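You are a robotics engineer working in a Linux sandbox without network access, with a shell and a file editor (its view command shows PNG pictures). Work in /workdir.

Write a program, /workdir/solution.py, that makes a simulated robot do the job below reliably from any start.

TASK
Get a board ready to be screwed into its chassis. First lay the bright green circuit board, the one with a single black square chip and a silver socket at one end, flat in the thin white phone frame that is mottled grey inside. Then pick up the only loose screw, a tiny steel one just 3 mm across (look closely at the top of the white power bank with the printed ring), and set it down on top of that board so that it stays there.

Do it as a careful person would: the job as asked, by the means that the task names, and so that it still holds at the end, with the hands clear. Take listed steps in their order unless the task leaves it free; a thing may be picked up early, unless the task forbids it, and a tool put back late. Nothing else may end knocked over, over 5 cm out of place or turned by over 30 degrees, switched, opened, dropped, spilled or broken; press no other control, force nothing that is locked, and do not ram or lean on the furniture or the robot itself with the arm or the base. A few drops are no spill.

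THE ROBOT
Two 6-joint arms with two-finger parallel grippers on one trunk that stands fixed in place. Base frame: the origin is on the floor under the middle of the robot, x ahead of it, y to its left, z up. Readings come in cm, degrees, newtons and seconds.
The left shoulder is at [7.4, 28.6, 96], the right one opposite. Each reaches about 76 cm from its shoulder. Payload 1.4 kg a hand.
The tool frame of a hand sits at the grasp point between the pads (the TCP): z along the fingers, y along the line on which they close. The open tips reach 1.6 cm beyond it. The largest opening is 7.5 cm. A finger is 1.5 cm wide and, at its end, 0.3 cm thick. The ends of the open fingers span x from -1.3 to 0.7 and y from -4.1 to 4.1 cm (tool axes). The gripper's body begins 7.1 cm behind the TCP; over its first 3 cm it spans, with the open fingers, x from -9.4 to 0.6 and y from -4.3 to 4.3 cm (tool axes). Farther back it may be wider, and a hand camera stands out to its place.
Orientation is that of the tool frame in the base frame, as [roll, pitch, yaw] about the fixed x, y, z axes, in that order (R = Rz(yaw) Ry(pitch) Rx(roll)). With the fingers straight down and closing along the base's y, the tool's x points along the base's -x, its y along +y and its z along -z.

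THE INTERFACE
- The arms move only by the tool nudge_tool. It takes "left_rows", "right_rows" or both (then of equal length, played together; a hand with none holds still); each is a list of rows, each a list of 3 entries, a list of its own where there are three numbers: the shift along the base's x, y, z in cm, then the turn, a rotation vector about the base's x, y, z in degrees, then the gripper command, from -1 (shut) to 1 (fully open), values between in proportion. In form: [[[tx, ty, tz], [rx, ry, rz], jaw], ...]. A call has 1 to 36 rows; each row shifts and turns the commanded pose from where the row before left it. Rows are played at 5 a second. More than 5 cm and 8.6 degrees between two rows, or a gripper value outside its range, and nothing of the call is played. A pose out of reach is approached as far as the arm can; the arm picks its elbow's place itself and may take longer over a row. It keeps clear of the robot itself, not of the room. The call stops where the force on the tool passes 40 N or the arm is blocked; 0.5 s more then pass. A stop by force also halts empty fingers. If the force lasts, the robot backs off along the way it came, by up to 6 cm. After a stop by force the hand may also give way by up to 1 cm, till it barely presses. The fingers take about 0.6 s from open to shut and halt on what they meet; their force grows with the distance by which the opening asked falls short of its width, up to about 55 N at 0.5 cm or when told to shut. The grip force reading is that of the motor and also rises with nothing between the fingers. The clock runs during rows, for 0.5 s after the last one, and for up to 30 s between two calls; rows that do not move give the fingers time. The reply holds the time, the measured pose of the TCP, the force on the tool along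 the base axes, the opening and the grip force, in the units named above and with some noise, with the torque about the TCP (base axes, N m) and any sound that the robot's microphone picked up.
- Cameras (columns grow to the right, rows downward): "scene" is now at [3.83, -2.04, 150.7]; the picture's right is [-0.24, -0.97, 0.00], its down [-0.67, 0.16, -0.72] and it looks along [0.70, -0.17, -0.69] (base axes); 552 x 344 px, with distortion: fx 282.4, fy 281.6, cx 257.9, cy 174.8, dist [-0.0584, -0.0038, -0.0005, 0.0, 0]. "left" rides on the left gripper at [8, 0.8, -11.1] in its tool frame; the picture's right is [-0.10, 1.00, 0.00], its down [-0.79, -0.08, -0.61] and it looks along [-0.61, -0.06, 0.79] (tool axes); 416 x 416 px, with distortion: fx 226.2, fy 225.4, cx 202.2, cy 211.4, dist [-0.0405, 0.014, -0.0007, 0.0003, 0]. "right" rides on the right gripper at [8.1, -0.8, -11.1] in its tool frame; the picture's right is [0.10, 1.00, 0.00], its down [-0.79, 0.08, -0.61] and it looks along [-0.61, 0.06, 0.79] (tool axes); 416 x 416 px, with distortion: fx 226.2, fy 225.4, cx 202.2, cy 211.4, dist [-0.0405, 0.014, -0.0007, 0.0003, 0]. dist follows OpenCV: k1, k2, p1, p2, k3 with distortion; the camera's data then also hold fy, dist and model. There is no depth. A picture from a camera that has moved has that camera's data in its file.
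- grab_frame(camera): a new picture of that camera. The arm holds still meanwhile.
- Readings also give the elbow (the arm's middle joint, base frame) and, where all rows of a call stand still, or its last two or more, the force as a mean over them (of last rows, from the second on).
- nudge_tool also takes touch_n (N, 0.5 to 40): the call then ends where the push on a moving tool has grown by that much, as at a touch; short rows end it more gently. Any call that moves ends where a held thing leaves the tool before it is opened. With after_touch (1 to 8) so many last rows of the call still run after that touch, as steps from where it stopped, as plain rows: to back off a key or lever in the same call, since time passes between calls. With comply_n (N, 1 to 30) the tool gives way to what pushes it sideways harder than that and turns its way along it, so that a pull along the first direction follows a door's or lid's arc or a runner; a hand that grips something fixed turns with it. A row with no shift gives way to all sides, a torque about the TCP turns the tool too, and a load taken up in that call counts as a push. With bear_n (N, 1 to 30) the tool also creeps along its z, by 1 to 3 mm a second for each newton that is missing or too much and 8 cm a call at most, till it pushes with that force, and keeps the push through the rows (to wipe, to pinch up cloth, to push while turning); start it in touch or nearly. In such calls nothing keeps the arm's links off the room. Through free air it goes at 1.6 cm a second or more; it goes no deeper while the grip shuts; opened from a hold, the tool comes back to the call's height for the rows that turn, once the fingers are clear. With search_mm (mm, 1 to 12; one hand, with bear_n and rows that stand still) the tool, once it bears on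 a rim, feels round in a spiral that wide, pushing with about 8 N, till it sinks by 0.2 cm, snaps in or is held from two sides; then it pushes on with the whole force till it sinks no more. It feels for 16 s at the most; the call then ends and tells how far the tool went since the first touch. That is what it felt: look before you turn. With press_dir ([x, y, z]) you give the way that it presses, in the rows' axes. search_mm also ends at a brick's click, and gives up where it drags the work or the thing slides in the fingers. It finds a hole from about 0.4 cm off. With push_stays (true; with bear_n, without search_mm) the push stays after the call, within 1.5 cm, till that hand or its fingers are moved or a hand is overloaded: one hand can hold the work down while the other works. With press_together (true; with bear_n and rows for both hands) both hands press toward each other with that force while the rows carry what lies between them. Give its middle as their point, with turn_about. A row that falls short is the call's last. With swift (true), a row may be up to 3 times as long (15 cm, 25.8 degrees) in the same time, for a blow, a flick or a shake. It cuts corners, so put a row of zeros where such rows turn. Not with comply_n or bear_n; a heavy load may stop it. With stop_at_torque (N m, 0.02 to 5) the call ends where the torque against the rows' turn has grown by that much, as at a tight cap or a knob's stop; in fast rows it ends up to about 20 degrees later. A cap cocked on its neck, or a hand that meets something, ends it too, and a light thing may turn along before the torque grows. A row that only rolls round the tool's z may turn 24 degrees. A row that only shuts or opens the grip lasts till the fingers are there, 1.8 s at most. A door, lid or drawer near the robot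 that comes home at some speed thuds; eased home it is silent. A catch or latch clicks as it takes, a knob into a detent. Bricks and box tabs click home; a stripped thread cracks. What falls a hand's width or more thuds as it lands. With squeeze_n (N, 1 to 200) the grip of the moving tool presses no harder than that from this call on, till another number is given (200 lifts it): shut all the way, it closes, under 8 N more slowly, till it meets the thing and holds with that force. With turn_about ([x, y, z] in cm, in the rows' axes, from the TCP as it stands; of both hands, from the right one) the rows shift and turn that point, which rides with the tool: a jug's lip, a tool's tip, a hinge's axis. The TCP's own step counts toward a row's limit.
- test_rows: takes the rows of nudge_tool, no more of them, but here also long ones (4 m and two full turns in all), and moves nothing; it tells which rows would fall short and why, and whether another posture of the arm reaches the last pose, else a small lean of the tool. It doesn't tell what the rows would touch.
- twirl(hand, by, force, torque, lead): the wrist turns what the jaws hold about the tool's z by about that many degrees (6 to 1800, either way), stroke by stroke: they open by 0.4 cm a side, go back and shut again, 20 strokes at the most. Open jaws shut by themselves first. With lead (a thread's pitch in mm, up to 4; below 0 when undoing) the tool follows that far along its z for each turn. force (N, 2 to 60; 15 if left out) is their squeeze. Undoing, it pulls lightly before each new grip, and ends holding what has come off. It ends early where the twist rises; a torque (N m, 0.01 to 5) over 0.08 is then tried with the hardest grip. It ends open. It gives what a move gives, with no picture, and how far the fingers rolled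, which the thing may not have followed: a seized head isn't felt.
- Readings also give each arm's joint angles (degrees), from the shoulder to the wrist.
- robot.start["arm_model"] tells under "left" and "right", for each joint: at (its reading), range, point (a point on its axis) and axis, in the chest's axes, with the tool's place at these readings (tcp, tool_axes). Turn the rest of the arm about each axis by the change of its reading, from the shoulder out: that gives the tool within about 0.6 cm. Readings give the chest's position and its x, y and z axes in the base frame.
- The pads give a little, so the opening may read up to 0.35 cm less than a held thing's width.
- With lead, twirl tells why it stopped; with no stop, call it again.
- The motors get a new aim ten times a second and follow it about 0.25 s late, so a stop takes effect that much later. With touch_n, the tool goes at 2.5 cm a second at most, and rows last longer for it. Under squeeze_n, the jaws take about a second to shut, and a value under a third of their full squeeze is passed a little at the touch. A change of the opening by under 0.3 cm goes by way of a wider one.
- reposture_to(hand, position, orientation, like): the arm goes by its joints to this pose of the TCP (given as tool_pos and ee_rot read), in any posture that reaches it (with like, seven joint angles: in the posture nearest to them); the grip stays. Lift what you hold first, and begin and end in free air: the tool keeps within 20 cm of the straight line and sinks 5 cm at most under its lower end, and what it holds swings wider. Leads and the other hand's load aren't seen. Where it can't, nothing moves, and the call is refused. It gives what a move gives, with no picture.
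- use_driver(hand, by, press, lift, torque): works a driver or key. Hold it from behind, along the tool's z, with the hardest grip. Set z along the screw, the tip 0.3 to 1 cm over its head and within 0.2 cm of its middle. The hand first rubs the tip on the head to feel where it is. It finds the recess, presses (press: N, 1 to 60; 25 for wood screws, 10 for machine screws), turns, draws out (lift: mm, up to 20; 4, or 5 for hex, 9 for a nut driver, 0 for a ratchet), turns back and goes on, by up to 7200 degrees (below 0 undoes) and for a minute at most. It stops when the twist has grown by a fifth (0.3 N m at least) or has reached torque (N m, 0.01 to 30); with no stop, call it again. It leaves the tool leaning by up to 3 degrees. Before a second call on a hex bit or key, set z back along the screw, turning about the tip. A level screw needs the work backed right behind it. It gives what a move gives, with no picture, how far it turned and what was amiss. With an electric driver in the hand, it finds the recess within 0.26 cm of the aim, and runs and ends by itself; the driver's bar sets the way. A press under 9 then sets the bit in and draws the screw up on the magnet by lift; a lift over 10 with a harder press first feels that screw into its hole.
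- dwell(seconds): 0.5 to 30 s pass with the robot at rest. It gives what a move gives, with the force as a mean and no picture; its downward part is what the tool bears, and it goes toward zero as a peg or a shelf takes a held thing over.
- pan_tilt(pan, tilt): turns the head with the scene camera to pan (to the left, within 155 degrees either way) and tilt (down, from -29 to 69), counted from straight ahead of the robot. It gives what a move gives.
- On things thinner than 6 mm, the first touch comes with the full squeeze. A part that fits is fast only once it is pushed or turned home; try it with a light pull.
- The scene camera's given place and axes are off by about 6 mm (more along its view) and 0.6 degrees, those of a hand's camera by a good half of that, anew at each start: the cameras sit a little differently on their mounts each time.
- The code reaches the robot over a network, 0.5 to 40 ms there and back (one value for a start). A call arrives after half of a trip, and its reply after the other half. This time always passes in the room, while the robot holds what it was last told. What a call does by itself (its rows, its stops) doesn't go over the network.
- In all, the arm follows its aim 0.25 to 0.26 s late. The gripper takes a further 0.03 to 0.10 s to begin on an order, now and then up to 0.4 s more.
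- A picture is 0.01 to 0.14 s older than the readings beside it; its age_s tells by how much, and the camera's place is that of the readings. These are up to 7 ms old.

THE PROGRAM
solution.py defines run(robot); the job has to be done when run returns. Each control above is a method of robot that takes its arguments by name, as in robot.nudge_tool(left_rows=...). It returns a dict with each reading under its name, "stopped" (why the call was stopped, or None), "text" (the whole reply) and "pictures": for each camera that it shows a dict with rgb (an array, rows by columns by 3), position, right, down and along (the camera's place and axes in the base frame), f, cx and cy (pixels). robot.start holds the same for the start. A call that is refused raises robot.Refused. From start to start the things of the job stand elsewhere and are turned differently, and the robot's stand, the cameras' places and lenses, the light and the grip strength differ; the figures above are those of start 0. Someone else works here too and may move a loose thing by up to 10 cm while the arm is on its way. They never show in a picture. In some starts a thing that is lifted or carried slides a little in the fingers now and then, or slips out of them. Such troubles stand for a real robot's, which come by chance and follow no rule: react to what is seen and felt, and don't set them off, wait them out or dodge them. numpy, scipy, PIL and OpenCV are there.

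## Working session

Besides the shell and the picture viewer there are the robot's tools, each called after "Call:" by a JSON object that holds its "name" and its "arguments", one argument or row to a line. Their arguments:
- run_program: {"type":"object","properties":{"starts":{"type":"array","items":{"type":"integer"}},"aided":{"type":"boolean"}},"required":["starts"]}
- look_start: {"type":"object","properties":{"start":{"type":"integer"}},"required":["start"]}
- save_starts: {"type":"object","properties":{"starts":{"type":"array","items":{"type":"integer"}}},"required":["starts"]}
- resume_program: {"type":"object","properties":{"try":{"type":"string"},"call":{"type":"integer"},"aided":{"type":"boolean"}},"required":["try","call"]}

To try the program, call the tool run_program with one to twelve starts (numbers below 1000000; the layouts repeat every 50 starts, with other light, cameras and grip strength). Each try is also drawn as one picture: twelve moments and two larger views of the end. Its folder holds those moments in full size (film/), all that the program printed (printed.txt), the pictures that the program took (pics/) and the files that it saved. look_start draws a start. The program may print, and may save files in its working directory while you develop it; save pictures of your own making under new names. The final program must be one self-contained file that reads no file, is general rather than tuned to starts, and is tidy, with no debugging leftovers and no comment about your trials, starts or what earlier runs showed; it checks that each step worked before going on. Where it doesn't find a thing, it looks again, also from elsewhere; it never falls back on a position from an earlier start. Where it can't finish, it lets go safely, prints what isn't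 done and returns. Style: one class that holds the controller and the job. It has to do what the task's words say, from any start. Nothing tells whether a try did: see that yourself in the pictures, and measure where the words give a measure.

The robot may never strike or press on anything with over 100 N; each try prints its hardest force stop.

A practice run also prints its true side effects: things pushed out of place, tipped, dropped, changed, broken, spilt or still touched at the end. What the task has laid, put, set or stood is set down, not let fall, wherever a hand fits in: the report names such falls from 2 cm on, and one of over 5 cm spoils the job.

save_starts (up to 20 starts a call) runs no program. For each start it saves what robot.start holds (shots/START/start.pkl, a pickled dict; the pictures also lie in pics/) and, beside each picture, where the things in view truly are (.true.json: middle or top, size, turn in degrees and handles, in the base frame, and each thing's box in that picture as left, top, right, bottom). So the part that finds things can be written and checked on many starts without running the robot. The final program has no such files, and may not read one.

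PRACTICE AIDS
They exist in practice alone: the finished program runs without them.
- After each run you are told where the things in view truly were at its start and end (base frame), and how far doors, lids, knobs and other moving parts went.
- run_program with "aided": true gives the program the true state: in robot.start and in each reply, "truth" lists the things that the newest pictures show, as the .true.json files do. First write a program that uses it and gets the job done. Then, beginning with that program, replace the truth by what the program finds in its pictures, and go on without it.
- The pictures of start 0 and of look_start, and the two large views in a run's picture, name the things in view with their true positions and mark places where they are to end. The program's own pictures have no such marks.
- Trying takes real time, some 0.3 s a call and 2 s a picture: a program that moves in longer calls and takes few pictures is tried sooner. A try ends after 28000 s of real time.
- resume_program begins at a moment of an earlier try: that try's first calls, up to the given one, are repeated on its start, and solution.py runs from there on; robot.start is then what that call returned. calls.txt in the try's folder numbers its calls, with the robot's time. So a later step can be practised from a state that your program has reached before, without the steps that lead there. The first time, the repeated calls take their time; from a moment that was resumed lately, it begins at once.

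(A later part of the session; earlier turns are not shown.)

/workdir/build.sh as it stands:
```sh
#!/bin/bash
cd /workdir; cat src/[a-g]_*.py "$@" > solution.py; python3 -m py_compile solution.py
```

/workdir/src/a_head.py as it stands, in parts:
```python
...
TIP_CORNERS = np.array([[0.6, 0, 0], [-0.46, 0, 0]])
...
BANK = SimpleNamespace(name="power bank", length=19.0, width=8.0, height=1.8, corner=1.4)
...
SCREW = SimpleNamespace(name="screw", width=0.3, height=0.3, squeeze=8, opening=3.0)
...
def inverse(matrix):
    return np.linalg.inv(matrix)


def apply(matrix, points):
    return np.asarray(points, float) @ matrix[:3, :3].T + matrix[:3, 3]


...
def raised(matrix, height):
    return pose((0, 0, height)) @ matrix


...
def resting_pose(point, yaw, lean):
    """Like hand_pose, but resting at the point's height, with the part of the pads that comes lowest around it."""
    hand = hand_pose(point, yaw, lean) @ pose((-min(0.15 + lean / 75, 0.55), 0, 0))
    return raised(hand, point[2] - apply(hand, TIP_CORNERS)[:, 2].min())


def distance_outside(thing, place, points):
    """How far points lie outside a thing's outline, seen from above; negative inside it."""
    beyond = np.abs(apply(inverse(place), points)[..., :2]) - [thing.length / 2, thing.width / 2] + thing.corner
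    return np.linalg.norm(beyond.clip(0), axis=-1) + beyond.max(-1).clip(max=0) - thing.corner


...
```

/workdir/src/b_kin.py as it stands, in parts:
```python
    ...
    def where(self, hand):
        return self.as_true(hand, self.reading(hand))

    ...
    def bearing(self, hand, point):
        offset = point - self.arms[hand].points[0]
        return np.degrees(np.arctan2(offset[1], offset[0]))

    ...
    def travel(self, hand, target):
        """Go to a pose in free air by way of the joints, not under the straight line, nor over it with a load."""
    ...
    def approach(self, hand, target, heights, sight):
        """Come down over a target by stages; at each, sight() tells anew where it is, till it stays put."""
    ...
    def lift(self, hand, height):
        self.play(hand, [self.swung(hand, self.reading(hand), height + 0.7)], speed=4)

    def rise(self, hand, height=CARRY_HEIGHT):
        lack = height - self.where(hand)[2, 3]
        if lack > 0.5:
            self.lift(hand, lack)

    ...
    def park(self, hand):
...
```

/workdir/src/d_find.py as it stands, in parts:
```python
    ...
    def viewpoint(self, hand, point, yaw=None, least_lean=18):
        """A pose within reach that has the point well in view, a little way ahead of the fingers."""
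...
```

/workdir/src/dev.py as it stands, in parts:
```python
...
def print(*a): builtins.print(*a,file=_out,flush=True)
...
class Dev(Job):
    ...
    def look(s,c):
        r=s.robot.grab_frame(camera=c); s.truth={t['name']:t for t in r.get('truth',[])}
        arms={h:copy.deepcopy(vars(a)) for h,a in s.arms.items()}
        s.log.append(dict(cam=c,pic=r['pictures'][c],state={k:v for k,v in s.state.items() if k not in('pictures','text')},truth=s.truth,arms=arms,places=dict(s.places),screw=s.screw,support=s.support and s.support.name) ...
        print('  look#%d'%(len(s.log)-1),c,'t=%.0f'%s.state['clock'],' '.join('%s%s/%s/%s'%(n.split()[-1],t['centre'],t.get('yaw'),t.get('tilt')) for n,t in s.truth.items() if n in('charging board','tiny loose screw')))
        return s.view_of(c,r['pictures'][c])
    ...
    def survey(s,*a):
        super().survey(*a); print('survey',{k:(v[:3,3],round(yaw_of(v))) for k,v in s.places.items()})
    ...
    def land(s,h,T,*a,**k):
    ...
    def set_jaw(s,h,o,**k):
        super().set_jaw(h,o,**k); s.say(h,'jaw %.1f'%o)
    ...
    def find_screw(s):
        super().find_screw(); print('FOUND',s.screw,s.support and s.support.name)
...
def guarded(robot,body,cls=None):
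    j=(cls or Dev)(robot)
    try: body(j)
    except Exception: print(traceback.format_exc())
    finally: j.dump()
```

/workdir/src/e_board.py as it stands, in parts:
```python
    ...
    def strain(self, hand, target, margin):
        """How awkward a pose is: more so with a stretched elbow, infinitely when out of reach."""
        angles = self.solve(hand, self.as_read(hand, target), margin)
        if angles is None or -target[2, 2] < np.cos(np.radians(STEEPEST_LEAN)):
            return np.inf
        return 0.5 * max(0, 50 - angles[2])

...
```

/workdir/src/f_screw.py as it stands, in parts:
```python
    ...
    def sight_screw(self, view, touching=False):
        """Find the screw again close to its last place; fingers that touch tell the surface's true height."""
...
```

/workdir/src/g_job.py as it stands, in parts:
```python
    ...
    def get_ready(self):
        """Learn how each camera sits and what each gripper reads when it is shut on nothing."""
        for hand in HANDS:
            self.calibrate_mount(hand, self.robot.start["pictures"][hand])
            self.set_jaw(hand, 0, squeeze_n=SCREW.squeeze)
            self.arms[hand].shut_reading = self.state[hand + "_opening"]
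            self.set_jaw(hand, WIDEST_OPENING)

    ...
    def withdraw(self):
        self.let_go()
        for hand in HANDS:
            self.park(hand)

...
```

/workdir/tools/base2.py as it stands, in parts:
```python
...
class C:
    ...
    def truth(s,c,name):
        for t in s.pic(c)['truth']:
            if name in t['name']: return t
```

View /workdir/view/a.png

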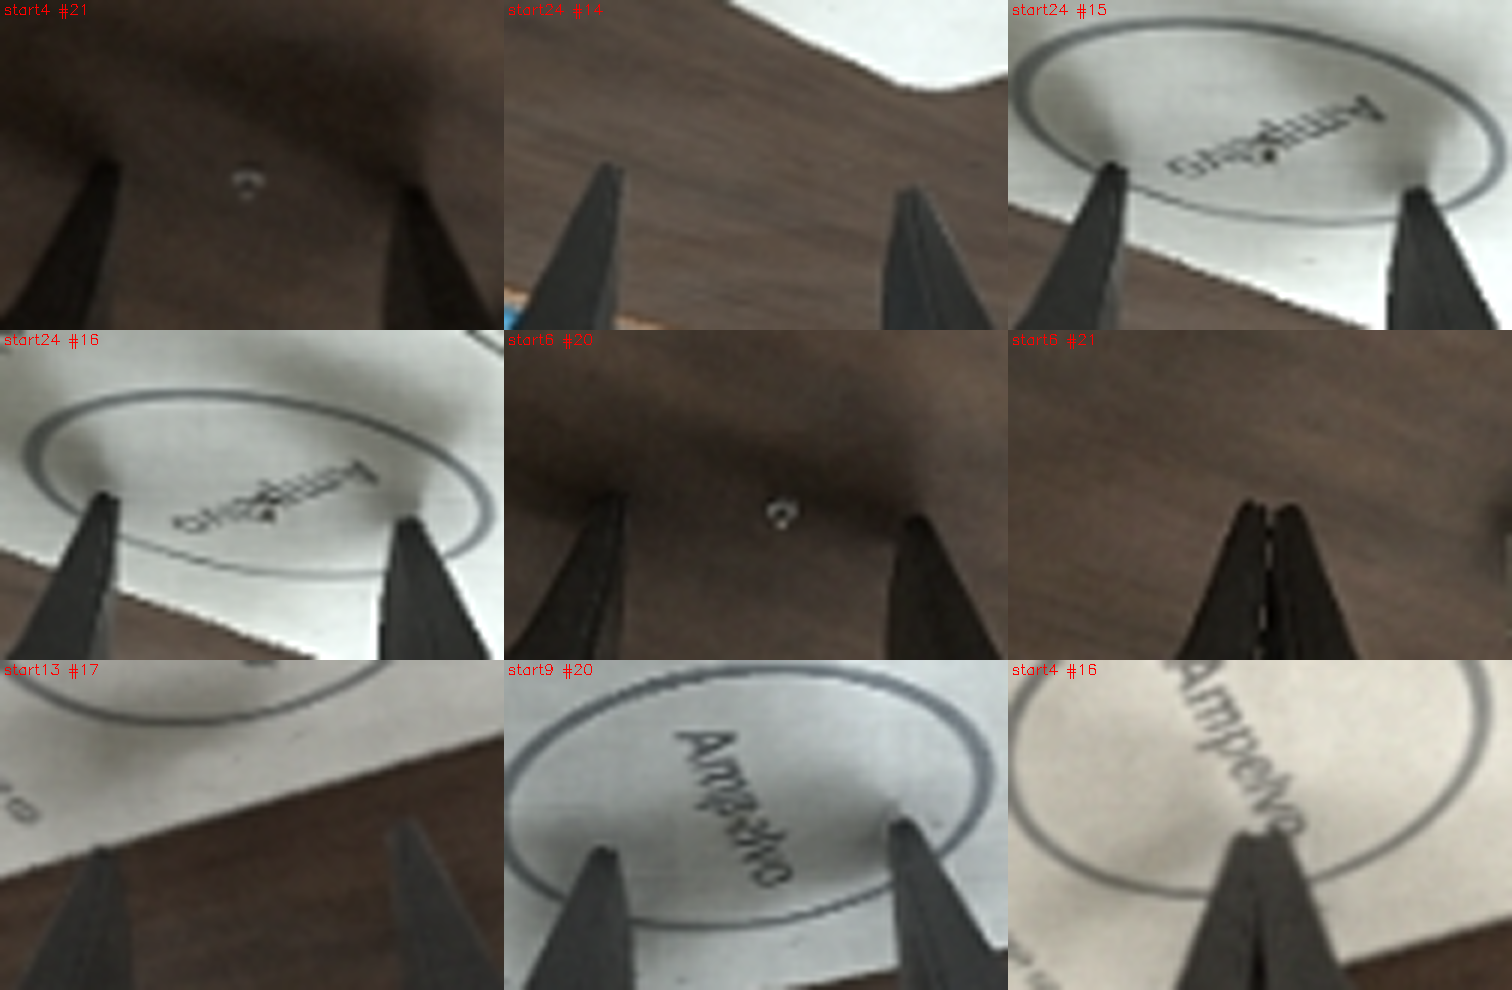

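```bash
cd /workdir; grep -h "^CYCLE\|^SLIP\|^TROUBLE" runs/025_*/out.txt runs/026_*/out.txt | cut -c1-150 | head -60; echo; grep -h "^CYCLE" runs/027_*/out.txt | grep "mode [01]" | cut -c1-150
```

```text
TROUBLE the left hand stopped: stopped in row 2 (left hand): the force on the tool passed its limit at 40 N (the readings are from after the stop); th
TROUBLE the fingers missed the screw
TROUBLE the left hand can't reach its goal
TROUBLE the left hand can't reach its goal
TROUBLE the left hand can't reach its goal
TROUBLE the fingers missed the screw
TROUBLE the screw isn't to be seen
TROUBLE the screw isn't to be seen
TROUBLE the fingers missed the screw
TROUBLE the fingers missed the screw
TROUBLE the fingers missed the screw
CYCLE lean 10 loc [ 0.46 -0.17  0.33] mode 0 [(0.25, 9.8), (0.25, 10.2), (0.25, 10.0), (0.25, 9.2), (0.25, 9.9)] look 5 None put lean 20
CYCLE lean 20 loc [0.46 0.07 0.11] mode 1 [(0.19, 28.6), (0.19, 28.9), (0.19, 29.6), (0.19, 28.9), (0.19, 29.3)] look 9 None put lean 30
CYCLE lean 30 loc [0.4  0.03 0.13] mode 0 [(0.25, 10.9), (0.25, 11.2), (0.25, 10.6), (0.25, 11.0), (0.25, 11.2)] look 13 None put lean 30
CYCLE lean 14 loc [ 0.37 -0.15  0.18] mode 1 [(0.0, 19.0), (0.0, 19.3), (0.0, 18.7), (0.0, 18.8), (0.0, 19.1)] look 17 None put lean 14
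CYCLE lean 14 loc [0.66 0.03 0.2 ] mode 0 [(0.25, 12.5), (0.25, 12.2), (0.25, 12.1), (0.25, 12.5), (0.25, 11.8)] look 21 None put lean 24
CYCLE lean 20 loc [ 0.43 -0.28  0.11] mode 1 [(0.0, 41.5), (0.0, 41.2), (0.0, 41.5), (0.0, 41.4), (0.0, 41.4)] look 25 None put lean 40
TROUBLE the screw isn't to be seen
CYCLE lean 10 loc [ 0.29 -0.12  0.28] mode 0 [(0.0, 45.8), (0.0, 45.3), (0.0, 45.9), (0.0, 45.4), (0.0, 45.3)] look 5 None put lean 30
CYCLE lean 20 loc [0.43 0.01 0.07] mode 1 [(0.25, 11.5), (0.25, 11.3), (0.25, 11.2), (0.25, 11.9), (0.25, 11.3)] look 9 None put lean 30
SLIP the left hand stopped: stopped in row 5 (left hand): the held thing left the tool; the commanded pose is now the measured one
CYCLE lean 30 loc [0.41 0.01 0.1 ] mode 0 [(0.28, 6.9), (0.28, 7.2), (0.28, 6.8), (0.25, 6.4)] look -1 None put lean -1
CYCLE lean 0 loc [ 0.07 -0.13  0.43] mode 1 [(0.25, 9.9), (0.25, 10.0), (0.25, 10.0), (0.25, 9.5), (0.25, 9.7)] look 19 None put lean 10
CYCLE lean 10 loc [0.63 0.   0.22] mode 0 [(0.25, 9.3), (0.25, 9.1), (0.28, 5.9), (0.28, 6.3), (0.28, 6.1)] look 23 ([44.2, 20.0, 79.3], 2) put lean 3
CYCLE lean 20 loc [ 0.47 -0.12  0.13] mode 1 [(0.25, 10.5), (0.25, 11.0), (0.25, 10.5), (0.25, 10.7), (0.25, 9.9)] look 27 None put lean 30
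CYCLE lean 30 loc [ 0.37 -0.13  0.11] mode 0 [(0.07, 8.1), (0.07, 8.6), (0.07, 8.2), (0.07, 7.9), (0.07, 7.6)] look 31 None put lean 44
CYCLE lean 10 loc [0.29 0.16 0.19] mode 0 [(0.27, 8.2), (0.27, 8.4), (0.27, 8.1), (0.27, 8.1), (0.27, 7.7)] look 5 None put lean 10
CYCLE lean 20 loc [ 0.42 -0.02  0.12] mode 1 [(0.25, 10.4), (0.25, 10.8), (0.25, 10.4), (0.25, 10.4), (0.25, 10.9)] look 9 None put lean 40
TROUBLE the screw isn't to be seen
TROUBLE the left hand stopped: stopped in row 1 (left hand): the force on the tool passed its limit at 40 N (the readings are from after the stop); th
CYCLE lean 20 loc [ 0.43 -0.08  0.1 ] mode 1 [(0.0, 0.1), (0.0, 0.0), (0.0, 0.1), (0.0, 0.1), (0.0, 0.0)] look 8 None put lean 30
TROUBLE the screw isn't to be seen
CYCLE lean 10 loc [ 0.16 -0.03  0.19] mode 0 [(0.08, 5.9), (0.08, 6.7), (0.08, 6.3), (0.08, 6.4), (0.08, 6.0)] look 6 None put lean 30
CYCLE lean 20 loc [0.73 0.06 0.24] mode 1 [(0.0, 0.0), (0.0, 0.0), (0.0, 0.1), (0.0, 0.0), (0.0, 0.1)] look 10 None put lean 30
CYCLE lean 30 loc [ 0.36 -0.09  0.22] mode 0 [(0.01, 22.7), (0.01, 23.4), (0.01, 22.7), (0.01, 23.2), (0.01, 22.8)] look 15 None put lean 44
CYCLE lean 0 loc [-0.    0.1   0.38] mode 1 [(0.0, 51.3), (0.0, 51.4), (0.0, 51.7), (0.0, 51.2), (0.0, 52.2)] look 20 None put lean 10
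CYCLE lean 10 loc [0.38 0.02 0.36] mode 0 [(0.08, 4.9), (0.08, 4.8), (0.08, 5.0), (0.08, 4.6), (0.08, 4.5)] look 25 None put lean 10
CYCLE lean 20 loc [ 0.42 -0.01  0.13] mode 1 [(0.24, 11.9), (0.24, 11.5), (0.24, 11.0), (0.24, 11.1), (0.24, 11.3)] look 30 None put lean 20
CYCLE lean 30 loc [ 0.31 -0.02  0.17] mode 0 [(0.22, 11.0), (0.22, 11.1), (0.22, 11.0), (0.22, 11.3), (0.22, 11.4)] look 35 None put lean 44

CYCLE lean 8 loc [ 0.02 -0.13  0.2 ] mode 0 [(0.29, 7.4), (0.29, 6.4), (0.29, 6.6)] Fz 4 dt 1.6 moved 1.4 off 0.3 tilt 0
CYCLE lean 16 loc [ 0.08 -0.1   0.23] mode 1 [(0.0, 51.9), (0.0, 52.4), (0.0, 52.0), (0.0, 52.9)] Fz 3 dt 2.5 moved 0.2 off 0.4 tilt 0
CYCLE lean 8 loc [ 0.37 -0.07  0.21] mode 0 [(0.0, 41.5), (0.0, 42.5), (0.0, 42.3)] Fz 2 dt 1.3 moved 0.6 off 1.5 tilt 0
CYCLE lean 16 loc [ 0.2  -0.    0.13] mode 1 [(0.0, 51.9), (0.0, 52.2), (0.0, 52.4), (0.0, 52.4)] Fz 1 dt 2.5 moved 2.6 off 0.4 tilt 0
CYCLE lean 16 loc [0.43 0.13 0.12] mode 0 [(0.0, 48.2), (0.0, 48.4), (0.0, 48.5)] Fz 3 dt 1.4 moved 2.1 off 0.3 tilt 0
CYCLE lean 24 loc [0.54 0.05 0.11] mode 1 [(0.28, 6.2), (0.28, 5.9), (0.28, 6.6), (0.28, 5.9)] Fz 2 dt 3.0 moved 3.3 off 0.6 tilt 0
CYCLE lean 8 loc [ 0.   -0.05  0.5 ] mode 0 [(0.0, 29.7), (0.0, 29.7), (0.0, 29.5)] Fz 3 dt 1.3 moved 0.7 off 7.6 tilt 0
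CYCLE lean 16 loc [0.1  0.01 0.48] mode 1 [(0.0, 58.5), (0.0, 58.6), (0.0, 58.5), (0.0, 58.8)] Fz 2 dt 2.5 moved 4.6 off 0.1 tilt 0
CYCLE lean 16 loc [ 0.59 -0.16  0.14] mode 0 [(0.26, 7.4), (0.26, 7.4), (0.26, 7.2)] Fz 1 dt 2.0 moved 1.4 off 0.5 tilt 0
CYCLE lean 24 loc [ 0.05 -0.08  0.13] mode 1 [(0.0, 45.0), (0.0, 45.3), (0.0, 45.2), (0.0, 44.7)] Fz 2 dt 2.5 moved 0.4 off 1.6 tilt 0
CYCLE lean 24 loc [ 0.3  -0.02  0.1 ] mode 0 [(0.0, 48.1), (0.0, 48.6), (0.0, 48.1)] Fz 4 dt 1.4 moved 1.4 off 0.2 tilt 0
CYCLE lean 8 loc [0.21 0.12 0.4 ] mode 1 [(0.0, 58.4), (0.0, 58.3), (0.0, 58.5), (0.0, 58.7)] Fz 3 dt 2.7 moved 3.6 off 0.3 tilt 0
CYCLE lean 8 loc [ 0.04 -0.05  0.36] mode 0 [(0.0, 52.0), (0.0, 52.1), (0.0, 51.8)] Fz 2 dt 1.6 moved 2.0 off 0.4 tilt 0
CYCLE lean 16 loc [ 0.27 -0.01  0.3 ] mode 1 [(0.0, 43.2), (0.0, 42.7), (0.0, 42.5), (0.0, 42.6)] Fz 1 dt 2.5 moved 1.5 off 0.3 tilt 0
CYCLE lean 16 loc [0.2  0.03 0.16] mode 0 [(0.0, 43.2), (0.0, 42.4), (0.0, 42.5)] Fz 1 dt 1.4 moved 2.7 off 0.3 tilt 0
CYCLE lean 24 loc [ 0.54 -0.01  0.18] mode 1 [(0.0, 43.3), (0.0, 43.6), (0.0, 43.9), (0.0, 43.6)] Fz 2 dt 2.5 moved 2.0 off 0.3 tilt 0
CYCLE lean 24 loc [0.32 0.18 0.19] mode 0 [(0.0, 39.6), (0.0, 39.7), (0.0, 39.7)] Fz 2 dt 1.1 moved 0.9 off 2.2 tilt 0
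CYCLE lean 8 loc [ 0.12 -0.06  0.35] mode 1 [(0.27, 5.3), (0.27, 5.4), (0.27, 5.6), (0.27, 6.0)] Fz 2 dt 2.7 moved 3.5 off 0.2 tilt 0
```

```bash
cd /workdir && cat > /tmp/t6.py <<'E'
def tr(j):
    t=j.truth.get('tiny loose screw'); return t and (t['centre'],t['tilt'])
def body(j):
    j.get_ready(); j.survey(); h='left'; a=j.arms[h]
    rng=np.random.default_rng(int(j.places['board'][0,3]*100))
    j.find_screw()
    def refind():
        j.rise(h)
        P=j.screw.copy(); P[2]=77.8
        if distance_outside(BANK,j.places['power bank'],P)<0:
            j.travel(h,resting_pose(P+[2,0,3],0,30)); j.screw=P; j.support=BANK
            try: j.sight_screw(j.look(h)); 
            except RuntimeError: pass
            t=tr(j)
            if t and t[0][2]>77.7 and np.linalg.norm((np.array(t[0])-j.screw-off)[:2])<0.7: return t
        j.travel(h,j.viewpoint(h,P)); j.look(h); t=tr(j)
        if not t: j.park(h); j.look('scene'); t=tr(j)
        if not t or t[0][2]<75: raise ValueError('lost %s'%(t,))
        j.screw=np.r_[np.array(t[0][:2])-off[:2],77.8 if t[0][2]>77.7 else 76]; j.support=BANK if t[0][2]>77.7 else None
        return t
    j.look(h); t=tr(j); off=np.array(t[0])-j.screw
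    V=[(6,1),(6,0),(18,1),(30,1),(18,0),(38,1),(30,0),(38,0)]; k=rng.integers(2)
    order=V[:2]*2+V[2:4]+V[:6]+V
    for lean,gentle in order:
      try:
        S=j.screw.copy(); lean0=lean
        while lean<47 and j.strain(h,resting_pose(S,j.bearing(h,S),lean),3)>2: lean+=2
        if lean>46: raise ValueError('far')
        yaw=j.bearing(h,S); loc=None
        def sight(touching=False):
            nonlocal S,loc
            v=j.look(h); S=j.sight_screw(v,touching)
            if touching:
                low=apply(v.hand,TIP_CORNERS)[:,2].min(); loc=np.r_[apply(inverse(v.hand),np.r_[S[:2],low+.15])[:2],low-S[2]]
            return resting_pose(S,yaw,lean)
        j.set_jaw(h,3,squeeze_n=200)
        T=j.approach(h,resting_pose(S,yaw,lean),(3,),sight); t0=tr(j) or t
        j.land(h,T,(0.2,0.4),0.8,lambda:sight(True)); R=[]; sup=j.support and 'bank' or 'wood'; idx=len(j.log)-1
        g=lambda:R.append((j.state['left_opening'],j.state['left_finger_force']))
        j.set_jaw(h,0.9); g()
        if gentle:
            for o in (.24,.16,.08):
                j.set_jaw(h,o); g()
                if R[-1][1]>4: break
        else: j.set_jaw(h,0,squeeze_n=8); g()
        slip=''; l2=None
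        try:
            a.load=SCREW; j.rise(h); g()
            P=apply(j.places['power bank'],(0,0,1.8))+[rng.uniform(-1.3,1.3),rng.uniform(5.3,6.8),0]; l2=lean+int(rng.choice([0,20,40])); l2=min(l2,46)
            while j.strain(h,resting_pose(P,j.bearing(h,P),l2),3)>2 and l2<46: l2+=2
            T=resting_pose(P,j.bearing(h,P),l2); j.travel(h,raised(T,2))
            j.land(h,T,(1,1),0.8); g()
        except RuntimeError as e: slip='SLIP '+str(e)[-90:-40]
        w=j.where(h)[:3,3]; j.set_jaw(h,1.7); a.load=None; j.lift(h,3); j.screw=np.r_[w[:2],77.8]
        head='CYCLE %s lean %d g%d loc %s t%s #%d'%(sup,lean,gentle,loc,t0[1],idx),R,slip,'put',l2
        try: t=refind()
        except ValueError as e: print(*head,'LOST',e); break
        d=np.array(t[0])-off
        print(*head,'plan %.1f moved %.1f off %.1f tilt %s'%(np.linalg.norm((w-S)[:2]),np.linalg.norm((np.array(t[0])-t0[0])[:2]),np.linalg.norm((d-w)[:2]),t[1]))
      except RuntimeError as e: print('TROUBLE',e); a.load=None; j.set_jaw(h,3); t=refind()
    j.withdraw()
def run(robot): guarded(robot,body)
E
./build.sh src/dev.py /tmp/t6.py
```

```text
(no output)
```

Call:
{"name": "run_program", "arguments": {
  "starts": [1,6,11,16,20,21,22,25,31,35],
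  "aided": true
}}

```text
start 1: the program ran to its end; ended at 90 s after 57 calls; force stops 0; side effects: none; picture: runs/029_start1/film.png
truly, at the start (base frame, cm): charging board middle [37.3, -7.1, 76.3], turned -167.0 degrees; white phone frame middle [53.7, -0.2, 76.3], turned -36.0 degrees; power bank button middle [45.4, 11.9, 77.9], slid to -0.0 (shut 0.0, open 0.2); wireless power bank middle [42.9, 20.0, 76.9], turned 0.0 degrees; red opened phone middle [63.5, 12.0, 76.4], turned -90.0 degrees; gold back cover middle [78.0, 20.5, 76.3], turned -4.0 degrees
truly, at the end (base frame, cm): charging board middle [37.3, -7.1, 76.3], turned -167.0 degrees; white phone frame middle [53.7, -0.2, 76.3], turned -36.0 degrees; wireless power bank middle [43.0, 20.3, 76.9], turned 0.0 degrees; power bank button middle [45.4, 12.2, 77.9], slid to -0.0 (shut 0.0, open 0.2)
truly, parts that move: power bank button slides from 0 (shut) to 2 (open) mm: -0 at the start, -0 to -0 on the way, -0 at the end; hot plate power button slides from 0 (shut) to 2 (open) mm: -0 at the start, -0 to -0 on the way, -0 at the end; hot plate dial turns from -50 (shut) to 50 (open) degrees: -50 at the start, -50 to -50 on the way, -50 at the end

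start 6: the program ran to its end; ended at 44 s after 24 calls; force stops 0; side effects: loose screw was dragged, not carried; picture: runs/029_start6/film.png
truly, at the start (base frame, cm): charging board middle [47.6, -18.7, 76.3], turned -64.0 degrees; white phone frame middle [64.8, -8.8, 76.3], turned -108.0 degrees; power bank button middle [50.4, 6.9, 77.9], slid to -0.0 (shut 0.0, open 0.2); wireless power bank middle [47.9, 15.0, 76.9], turned 0.0 degrees
truly, at the end (base frame, cm): charging board middle [47.6, -18.7, 76.3], turned -64.0 degrees; white phone frame middle [64.8, -8.8, 76.3], turned -108.0 degrees; wireless power bank middle [47.9, 15.0, 76.9], turned 0.0 degrees; power bank button middle [50.4, 6.9, 77.9], slid to -0.0 (shut 0.0, open 0.2)
truly, parts that move: power bank button slides from 0 (shut) to 2 (open) mm: -0 at the start, -0 to -0 on the way, -0 at the end; hot plate power button slides from 0 (shut) to 2 (open) mm: -0 at the start, -0 to -0 on the way, -0 at the end; hot plate dial turns from -50 (shut) to 50 (open) degrees: -50 at the start, -50 to -50 on the way, -50 at the end

start 11: the program ran to its end; ended at 128 s after 85 calls; force stops 0; side effects: loose screw tipped; picture: runs/029_start11/film.png
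truly, at the start (base frame, cm): charging board middle [36.4, -16.1, 76.3], turned -80.0 degrees; white phone frame middle [57.6, -11.0, 76.3], turned 105.0 degrees; power bank button middle [45.4, 6.9, 77.9], slid to -0.0 (shut 0.0, open 0.2); wireless power bank middle [42.9, 15.0, 76.9], turned 0.0 degrees; red opened phone middle [63.5, 7.0, 76.4], turned -90.0 degrees
truly, at the end (base frame, cm): charging board middle [36.4, -16.1, 76.3], turned -80.0 degrees; white phone frame middle [57.6, -11.0, 76.3], turned 105.0 degrees; wireless power bank middle [43.0, 15.5, 76.9], turned 0.0 degrees; power bank button middle [45.5, 7.4, 77.9], slid to -0.0 (shut 0.0, open 0.2)
truly, parts that move: power bank button slides from 0 (shut) to 2 (open) mm: -0 at the start, -0 to -0 on the way, -0 at the end; hot plate power button slides from 0 (shut) to 2 (open) mm: -0 at the start, -0 to -0 on the way, -0 at the end; hot plate dial turns from -50 (shut) to 50 (open) degrees: -50 at the start, -50 to -50 on the way, -50 at the end

start 16: the program ran to its end; ended at 44 s after 24 calls; force stops 0; side effects: loose screw was dragged, not carried; picture: runs/029_start16/film.png
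truly, at the start (base frame, cm): charging board middle [48.8, -27.4, 76.3], turned -178.0 degrees; white phone frame middle [50.9, -15.2, 76.3], turned 175.0 degrees; power bank button middle [45.4, 6.9, 77.9], slid to -0.0 (shut 0.0, open 0.2); wireless power bank middle [42.9, 15.0, 76.9], turned 0.0 degrees; red opened phone middle [63.5, 7.0, 76.4], turned -90.0 degrees
truly, at the end (base frame, cm): charging board middle [48.8, -27.4, 76.3], turned -178.0 degrees; white phone frame middle [50.9, -15.2, 76.3], turned 175.0 degrees; wireless power bank middle [42.9, 15.0, 76.9], turned 0.0 degrees; power bank button middle [45.4, 6.9, 77.9], slid to -0.0 (shut 0.0, open 0.2)
truly, parts that move: power bank button slides from 0 (shut) to 2 (open) mm: -0 at the start, -0 to -0 on the way, -0 at the end; hot plate power button slides from 0 (shut) to 2 (open) mm: -0 at the start, -0 to -0 on the way, -0 at the end; hot plate dial turns from -50 (shut) to 50 (open) degrees: -50 at the start, -50 to -50 on the way, -50 at the end

start 20: the program ran to its end; ended at 178 s after 115 calls; force stops 0; side effects: loose screw tipped; picture: runs/029_start20/film.png
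truly, at the start (base frame, cm): charging board middle [44.5, -17.5, 76.3], turned 77.0 degrees; white phone frame middle [57.2, -7.6, 76.3], turned -116.0 degrees; power bank button middle [45.4, 6.9, 77.9], slid to -0.0 (shut 0.0, open 0.2); wireless power bank middle [42.9, 15.0, 76.9], turned 0.0 degrees; red opened phone middle [63.5, 7.0, 76.4], turned -90.0 degrees
truly, at the end (base frame, cm): charging board middle [44.5, -17.5, 76.3], turned 77.0 degrees; white phone frame middle [57.2, -7.6, 76.3], turned -116.0 degrees; wireless power bank middle [42.8, 14.7, 76.9], turned 0.0 degrees; power bank button middle [45.3, 6.6, 77.9], slid to -0.0 (shut 0.0, open 0.2)
truly, parts that move: power bank button slides from 0 (shut) to 2 (open) mm: -0 at the start, -0 to -0 on the way, -0 at the end; hot plate dial turns from -50 (shut) to 50 (open) degrees: -50 at the start, -50 to -50 on the way, -50 at the end; hot plate power button slides from 0 (shut) to 2 (open) mm: -0 at the start, -0 to -0 on the way, -0 at the end

start 21: the program ran to its end; ended at 82 s after 50 calls; force stops 0; side effects: none; picture: runs/029_start21/film.png
truly, at the start (base frame, cm): charging board middle [36.4, -8.7, 76.3], turned -123.0 degrees; white phone frame middle [48.0, -7.0, 76.3], turned -90.0 degrees; wireless power bank middle [42.9, 10.0, 76.9], turned 0.0 degrees; power bank button middle [45.4, 1.9, 77.9], slid to -0.0 (shut 0.0, open 0.2); red opened phone middle [63.5, 2.0, 76.4], turned -90.0 degrees; hot plate dial middle [78.5, -12.8, 78.8], turned to -50.0 degrees (shut -50.0, open 50.0)
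truly, at the end (base frame, cm): charging board middle [36.4, -8.7, 76.3], turned -123.0 degrees; white phone frame middle [48.0, -7.0, 76.3], turned -90.0 degrees; wireless power bank middle [42.9, 10.0, 76.9], turned 0.0 degrees
truly, parts that move: power bank button slides from 0 (shut) to 2 (open) mm: -0 at the start, -0 to -0 on the way, -0 at the end; hot plate dial turns from -50 (shut) to 50 (open) degrees: -50 at the start, -50 to -50 on the way, -50 at the end; hot plate power button slides from 0 (shut) to 2 (open) mm: -0 at the start, -0 to -0 on the way, -0 at the end

start 22: the program ran to its end; ended at 511 s after 356 calls; force stops 0; side effects: loose screw tipped; loose screw on the floor; loose screw was dropped, not set down; picture: runs/029_start22/film.png
truly, at the start (base frame, cm): charging board middle [35.3, -13.2, 76.3], turned -11.0 degrees; white phone frame middle [53.5, -5.1, 76.3], turned 18.0 degrees; power bank button middle [45.4, 11.9, 77.9], slid to -0.0 (shut 0.0, open 0.2); wireless power bank middle [42.9, 20.0, 76.9], turned 0.0 degrees; red opened phone middle [63.5, 12.0, 76.4], turned -90.0 degrees
truly, at the end (base frame, cm): charging board middle [35.3, -13.2, 76.3], turned -11.0 degrees; white phone frame middle [53.5, -5.1, 76.3], turned 18.0 degrees; wireless power bank middle [43.3, 20.6, 76.9], turned -2.0 degrees; power bank button middle [45.5, 12.4, 77.9], slid to -0.0 (shut 0.0, open 0.2)
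truly, parts that move: power bank button slides from 0 (shut) to 2 (open) mm: -0 at the start, -0 to -0 on the way, -0 at the end; hot plate power button slides from 0 (shut) to 2 (open) mm: -0 at the start, -0 to -0 on the way, -0 at the end; hot plate dial turns from -50 (shut) to 50 (open) degrees: -50 at the start, -50 to -50 on the way, -50 at the end

start 25: the program ran to its end; ended at 45 s after 24 calls; force stops 0; side effects: loose screw was dragged, not carried; picture: runs/029_start25/film.png
truly, at the start (base frame, cm): charging board middle [36.0, -20.6, 76.3], turned 142.0 degrees; white phone frame middle [41.7, -6.8, 76.3], turned -23.0 degrees; power bank button middle [45.4, 6.9, 77.9], slid to -0.0 (shut 0.0, open 0.2); wireless power bank middle [42.9, 15.0, 76.9], turned 0.0 degrees; red opened phone middle [63.5, 7.0, 76.4], turned -90.0 degrees
truly, at the end (base frame, cm): charging board middle [36.0, -20.6, 76.3], turned 142.0 degrees; white phone frame middle [41.7, -6.8, 76.3], turned -23.0 degrees; wireless power bank middle [42.9, 15.0, 76.9], turned 0.0 degrees; power bank button middle [45.4, 6.9, 77.9], slid to -0.0 (shut 0.0, open 0.2)
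truly, parts that move: power bank button slides from 0 (shut) to 2 (open) mm: -0 at the start, -0 to -0 on the way, -0 at the end; hot plate dial turns from -50 (shut) to 50 (open) degrees: -50 at the start, -50 to -50 on the way, -50 at the end; hot plate power button slides from 0 (shut) to 2 (open) mm: -0 at the start, -0 to -0 on the way, -0 at the end

start 31: the program ran to its end; ended at 145 s after 94 calls; force stops 0; side effects: none; picture: runs/029_start31/film.png
truly, at the start (base frame, cm): charging board middle [40.1, -16.1, 76.3], turned 1.0 degrees; white phone frame middle [57.7, -8.0, 76.3], turned -169.0 degrees; wireless power bank middle [42.9, 10.0, 76.9], turned 0.0 degrees; power bank button middle [45.4, 1.9, 77.9], slid to -0.0 (shut 0.0, open 0.2); red opened phone middle [63.5, 2.0, 76.4], turned -90.0 degrees
truly, at the end (base frame, cm): charging board middle [40.1, -16.1, 76.3], turned 1.0 degrees; white phone frame middle [57.7, -8.0, 76.3], turned -169.0 degrees; wireless power bank middle [42.9, 10.0, 76.9], turned 0.0 degrees
truly, parts that move: power bank button slides from 0 (shut) to 2 (open) mm: -0 at the start, -0 to -0 on the way, -0 at the end; hot plate power button slides from 0 (shut) to 2 (open) mm: -0 at the start, -0 to -0 on the way, -0 at the end; hot plate dial turns from -50 (shut) to 50 (open) degrees: -50 at the start, -50 to -50 on the way, -50 at the end

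start 35: the program ran to its end; ended at 345 s after 227 calls; force stops 0; side effects: none; picture: runs/029_start35/film.png
truly, at the start (base frame, cm): charging board middle [33.9, -26.2, 76.3], turned -77.0 degrees; white phone frame middle [58.6, -11.3, 76.3], turned -78.0 degrees; power bank button middle [45.4, 6.9, 77.9], slid to -0.0 (shut 0.0, open 0.2); wireless power bank middle [42.9, 15.0, 76.9], turned 0.0 degrees; red opened phone middle [63.5, 7.0, 76.4], turned -90.0 degrees
truly, at the end (base frame, cm): charging board middle [33.9, -26.2, 76.3], turned -77.0 degrees; white phone frame middle [58.6, -11.3, 76.3], turned -78.0 degrees; wireless power bank middle [42.9, 15.4, 76.9], turned 0.0 degrees; power bank button middle [45.4, 7.3, 77.9], slid to -0.0 (shut 0.0, open 0.2)
truly, parts that move: power bank button slides from 0 (shut) to 2 (open) mm: -0 at the start, -0 to -0 on the way, -0 at the end; hot plate dial turns from -50 (shut) to 50 (open) degrees: -50 at the start, -50 to -50 on the way, -50 at the end; hot plate power button slides from 0 (shut) to 2 (open) mm: -0 at the start, -0 to -0 on the way, -0 at the end
```

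```bash
cd /workdir && for d in runs/029_*; do echo $d; grep -h "^CYCLE\|^TROUBLE\|^[A-Za-z]*Error" $d/out.txt | cut -c7-210; done; grep -h -A12 Traceback runs/029_start{1,6}/out.txt | tail -24 | cut -c1-140
```

```text
runs/029_start1
bank lean 6 g1 loc [ 0.15 -0.17  0.36] t0 #7 [(0.88, 0.2), (0.25, 5.0), (0.25, 5.1), (0.25, 5.1)]  put 26 LOST lost None
runs/029_start11
E the left hand stopped: stopped in row 3 (left hand): the held thing left the tool; the commanded pose is now the measured one
bank lean 6 g0 loc [ 0.38 -0.09  0.32] t116 #11 [(0.84, 0.0), (0.23, 8.1), (0.23, 8.6), (0.23, 8.9)]  put 26 LOST lost None
runs/029_start16
E the screw is no longer where it was
eError: the screw is no longer where it was
rror: lost None
runs/029_start20
bank lean 6 g1 loc [ 0.21 -0.02  0.35] t0 #7 [(0.97, 0.1), (0.22, 0.1), (0.22, 0.0), (0.0, 57.3), (0.0, 58.3), (0.0, 58.0)]  put 26 plan 3.5 moved 3.5 off 0.2 tilt 0
bank lean 6 g0 loc [ 0.38 -0.1   0.21] t0 #11 [(1.01, 0.1), (0.25, 10.3), (0.25, 10.1), (0.25, 9.6)]  put 46 plan 1.4 moved 1.4 off 0.2 tilt 0
bank lean 6 g1 loc [ 0.37 -0.07  0.06] t0 #14 [(0.9, 0.1), (0.29, 4.6), (0.29, 4.7), (0.29, 4.8)]  put 46 LOST lost None
runs/029_start21
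bank lean 6 g1 loc [ 0.08 -0.    0.31] t0 #6 [(0.88, 0.0), (0.28, 5.5), (0.28, 5.2), (0.26, 5.3)]  put 26 LOST lost None
runs/029_start22
bank lean 6 g1 loc [ 0.31 -0.03  0.3 ] t0 #6 [(0.83, 0.1), (0.29, 0.9), (0.29, 0.9), (0.0, 44.3), (0.0, 44.3), (0.0, 44.2)]  put 6 plan 3.4 moved 0.4 off 3.2 tilt 0
bank lean 6 g0 loc [0.31 0.12 0.3 ] t0 #10 [(0.99, 0.4), (0.0, 46.0), (0.0, 45.4), (0.0, 46.9)]  put 6 plan 4.8 moved 5.3 off 0.5 tilt 0
bank lean 6 g1 loc [ 0.37 -0.01 -0.18] t0 #13 [(0.99, 0.0), (0.26, 4.4), (0.26, 4.2), (0.26, 4.5)]  put 26 plan 1.7 moved 1.8 off 0.3 tilt 0
bank lean 6 g0 loc [ 0.07 -0.02  0.11] t0 #17 [(0.96, 0.0), (0.0, 57.2), (0.0, 57.2), (0.0, 57.4)]  put 6 plan 1.6 moved 1.4 off 0.4 tilt 0
bank lean 18 g1 loc [ 0.34  0.1  -0.  ] t0 #21 [(0.81, 0.0), (0.16, 0.1), (0.16, 0.0), (0.0, 57.2), (0.0, 57.4), (0.0, 57.4)]  put 38 plan 2.5 moved 2.4 off 0.2 tilt 0
bank lean 30 g1 loc [0.44 0.12 0.03] t0 #25 [(0.81, 0.0), (0.21, 0.0), (0.21, 0.1), (0.0, 57.0), (0.0, 57.9), (0.0, 57.2)]  put 30 plan 2.6 moved 2.6 off 0.4 tilt 0
bank lean 6 g1 loc [ 0.18  0.01 -0.05] t0 #29 [(0.81, 0.1), (0.29, 4.1), (0.29, 4.5), (0.29, 4.6)]  put 6 plan 1.1 moved 0.9 off 0.4 tilt 0
bank lean 6 g0 loc [ 0.17  0.06 -0.11] t0 #33 [(0.96, 0.1), (0.26, 9.8), (0.26, 9.4), (0.26, 9.5)]  put 26 plan 1.4 moved 1.1 off 0.3 tilt 0
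bank lean 18 g1 loc [ 0.46  0.07 -0.08] t0 #36 [(0.91, 0.1), (0.29, 4.1), (0.29, 4.4), (0.29, 5.0)]  put 18 plan 0.3 moved 0.7 off 0.6 tilt 0
bank lean 30 g1 loc [ 0.54  0.05 -0.03] t0 #40 [(0.96, 0.0), (0.21, 0.1), (0.21, 0.1), (0.0, 44.1), (0.0, 43.9), (0.0, 44.3)]  put 46 LOST lost None
runs/029_start25
E the screw is no longer where it was
eError: the screw is no longer where it was
rror: lost None
runs/029_start31
bank lean 6 g1 loc [ 0.37 -0.15  0.33] t0 #7 [(0.89, 0.0), (0.19, 0.7), (0.19, 0.3), (0.16, 57.0), (0.19, 57.1), (0.19, 57.1)]  put 46 plan 3.6 moved 3.4 off 0.3 tilt 0
bank lean 6 g0 loc [0.28 0.01 0.5 ] t0 #12 [(0.97, 0.0), (0.0, 40.0), (0.0, 39.6), (0.0, 39.7)]  put 6 LOST lost None
runs/029_start35
bank lean 6 g1 loc [ 0.18 -0.04  0.34] t0 #7 [(0.95, 0.1), (0.29, 0.0), (0.21, 0.7), (0.0, 41.1), (0.0, 41.4), (0.0, 40.3)]  put 6 plan 3.3 moved 0.4 off 2.4 tilt 0
bank lean 6 g0 loc [ 0.33 -0.03  0.35] t0 #11 [(0.8, 0.1), (0.01, 21.4), (0.01, 22.4), (0.01, 21.6)]  put 6 plan 4.7 moved 4.7 off 0.7 tilt 0
bank lean 6 g1 loc [ 0.34 -0.06 -0.05] t0 #14 [(0.84, 0.0), (0.29, 3.4), (0.2, 53.2), (0.2, 52.9), (0.2, 52.4)]  put 26 plan 1.5 moved 1.6 off 0.8 tilt 0
bank lean 6 g0 loc [ 0.31 -0.02  0.41] t0 #18 [(0.98, 0.0), (0.0, 47.2), (0.0, 47.0), (0.0, 47.2)]  put 6 plan 1.4 moved 1.0 off 0.7 tilt 0
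bank lean 18 g1 loc [0.53 0.1  0.08] t0 #21 [(0.99, 0.0), (0.28, 4.9), (0.28, 4.7), (0.28, 4.5)]  put 38 plan 2.0 moved 1.7 off 0.8 tilt 0
bank lean 30 g1 loc [ 0.44 -0.05  0.03] t0 #25 [(0.97, 0.7), (0.34, 0.0), (0.34, 0.0), (0.0, 41.1), (0.0, 40.4), (0.0, 40.7)]  put 30 LOST lost None
runs/029_start6
E the screw is no longer where it was
eError: the screw is no longer where it was
rror: lost None
    T=j.approach(h,resting_pose(S,yaw,lean),(3,),sight); t0=tr(j) or t
  File "solution.py", line 275, in approach
    target = sight()
  File "solution.py", line 1182, in sight
    v=j.look(h); S=j.sight_screw(v,touching)
                   ~~~~~~~~~~~~~^^^^^^^^^^^^
  File "solution.py", line 926, in sight_screw
    require(score.max() > 5, "the screw is no longer where it was")
    ~~~~~~~^^^^^^^^^^^^^^^^^^^^^^^^^^^^^^^^^^^^^^^^^^^^^^^^^^^^^^^^
  File "solution.py", line 114, in require
    raise RuntimeError(trouble)
--
Traceback (most recent call last):
  File "solution.py", line 1148, in guarded
    try: body(j)
         ~~~~^^^
  File "solution.py", line 1210, in body
    except RuntimeError as e: print('TROUBLE',e); a.load=None; j.set_jaw(h,3); t=refind()
                                                                                 ~~~~~~^^
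  File "solution.py", line 1168, in refind
    if not t or t[0][2]<75: raise ValueError('lost %s'%(t,))
                            ^^^^^^^^^^^^^^^^^^^^^^^^^^^^^^^^
ValueError: lost None
```

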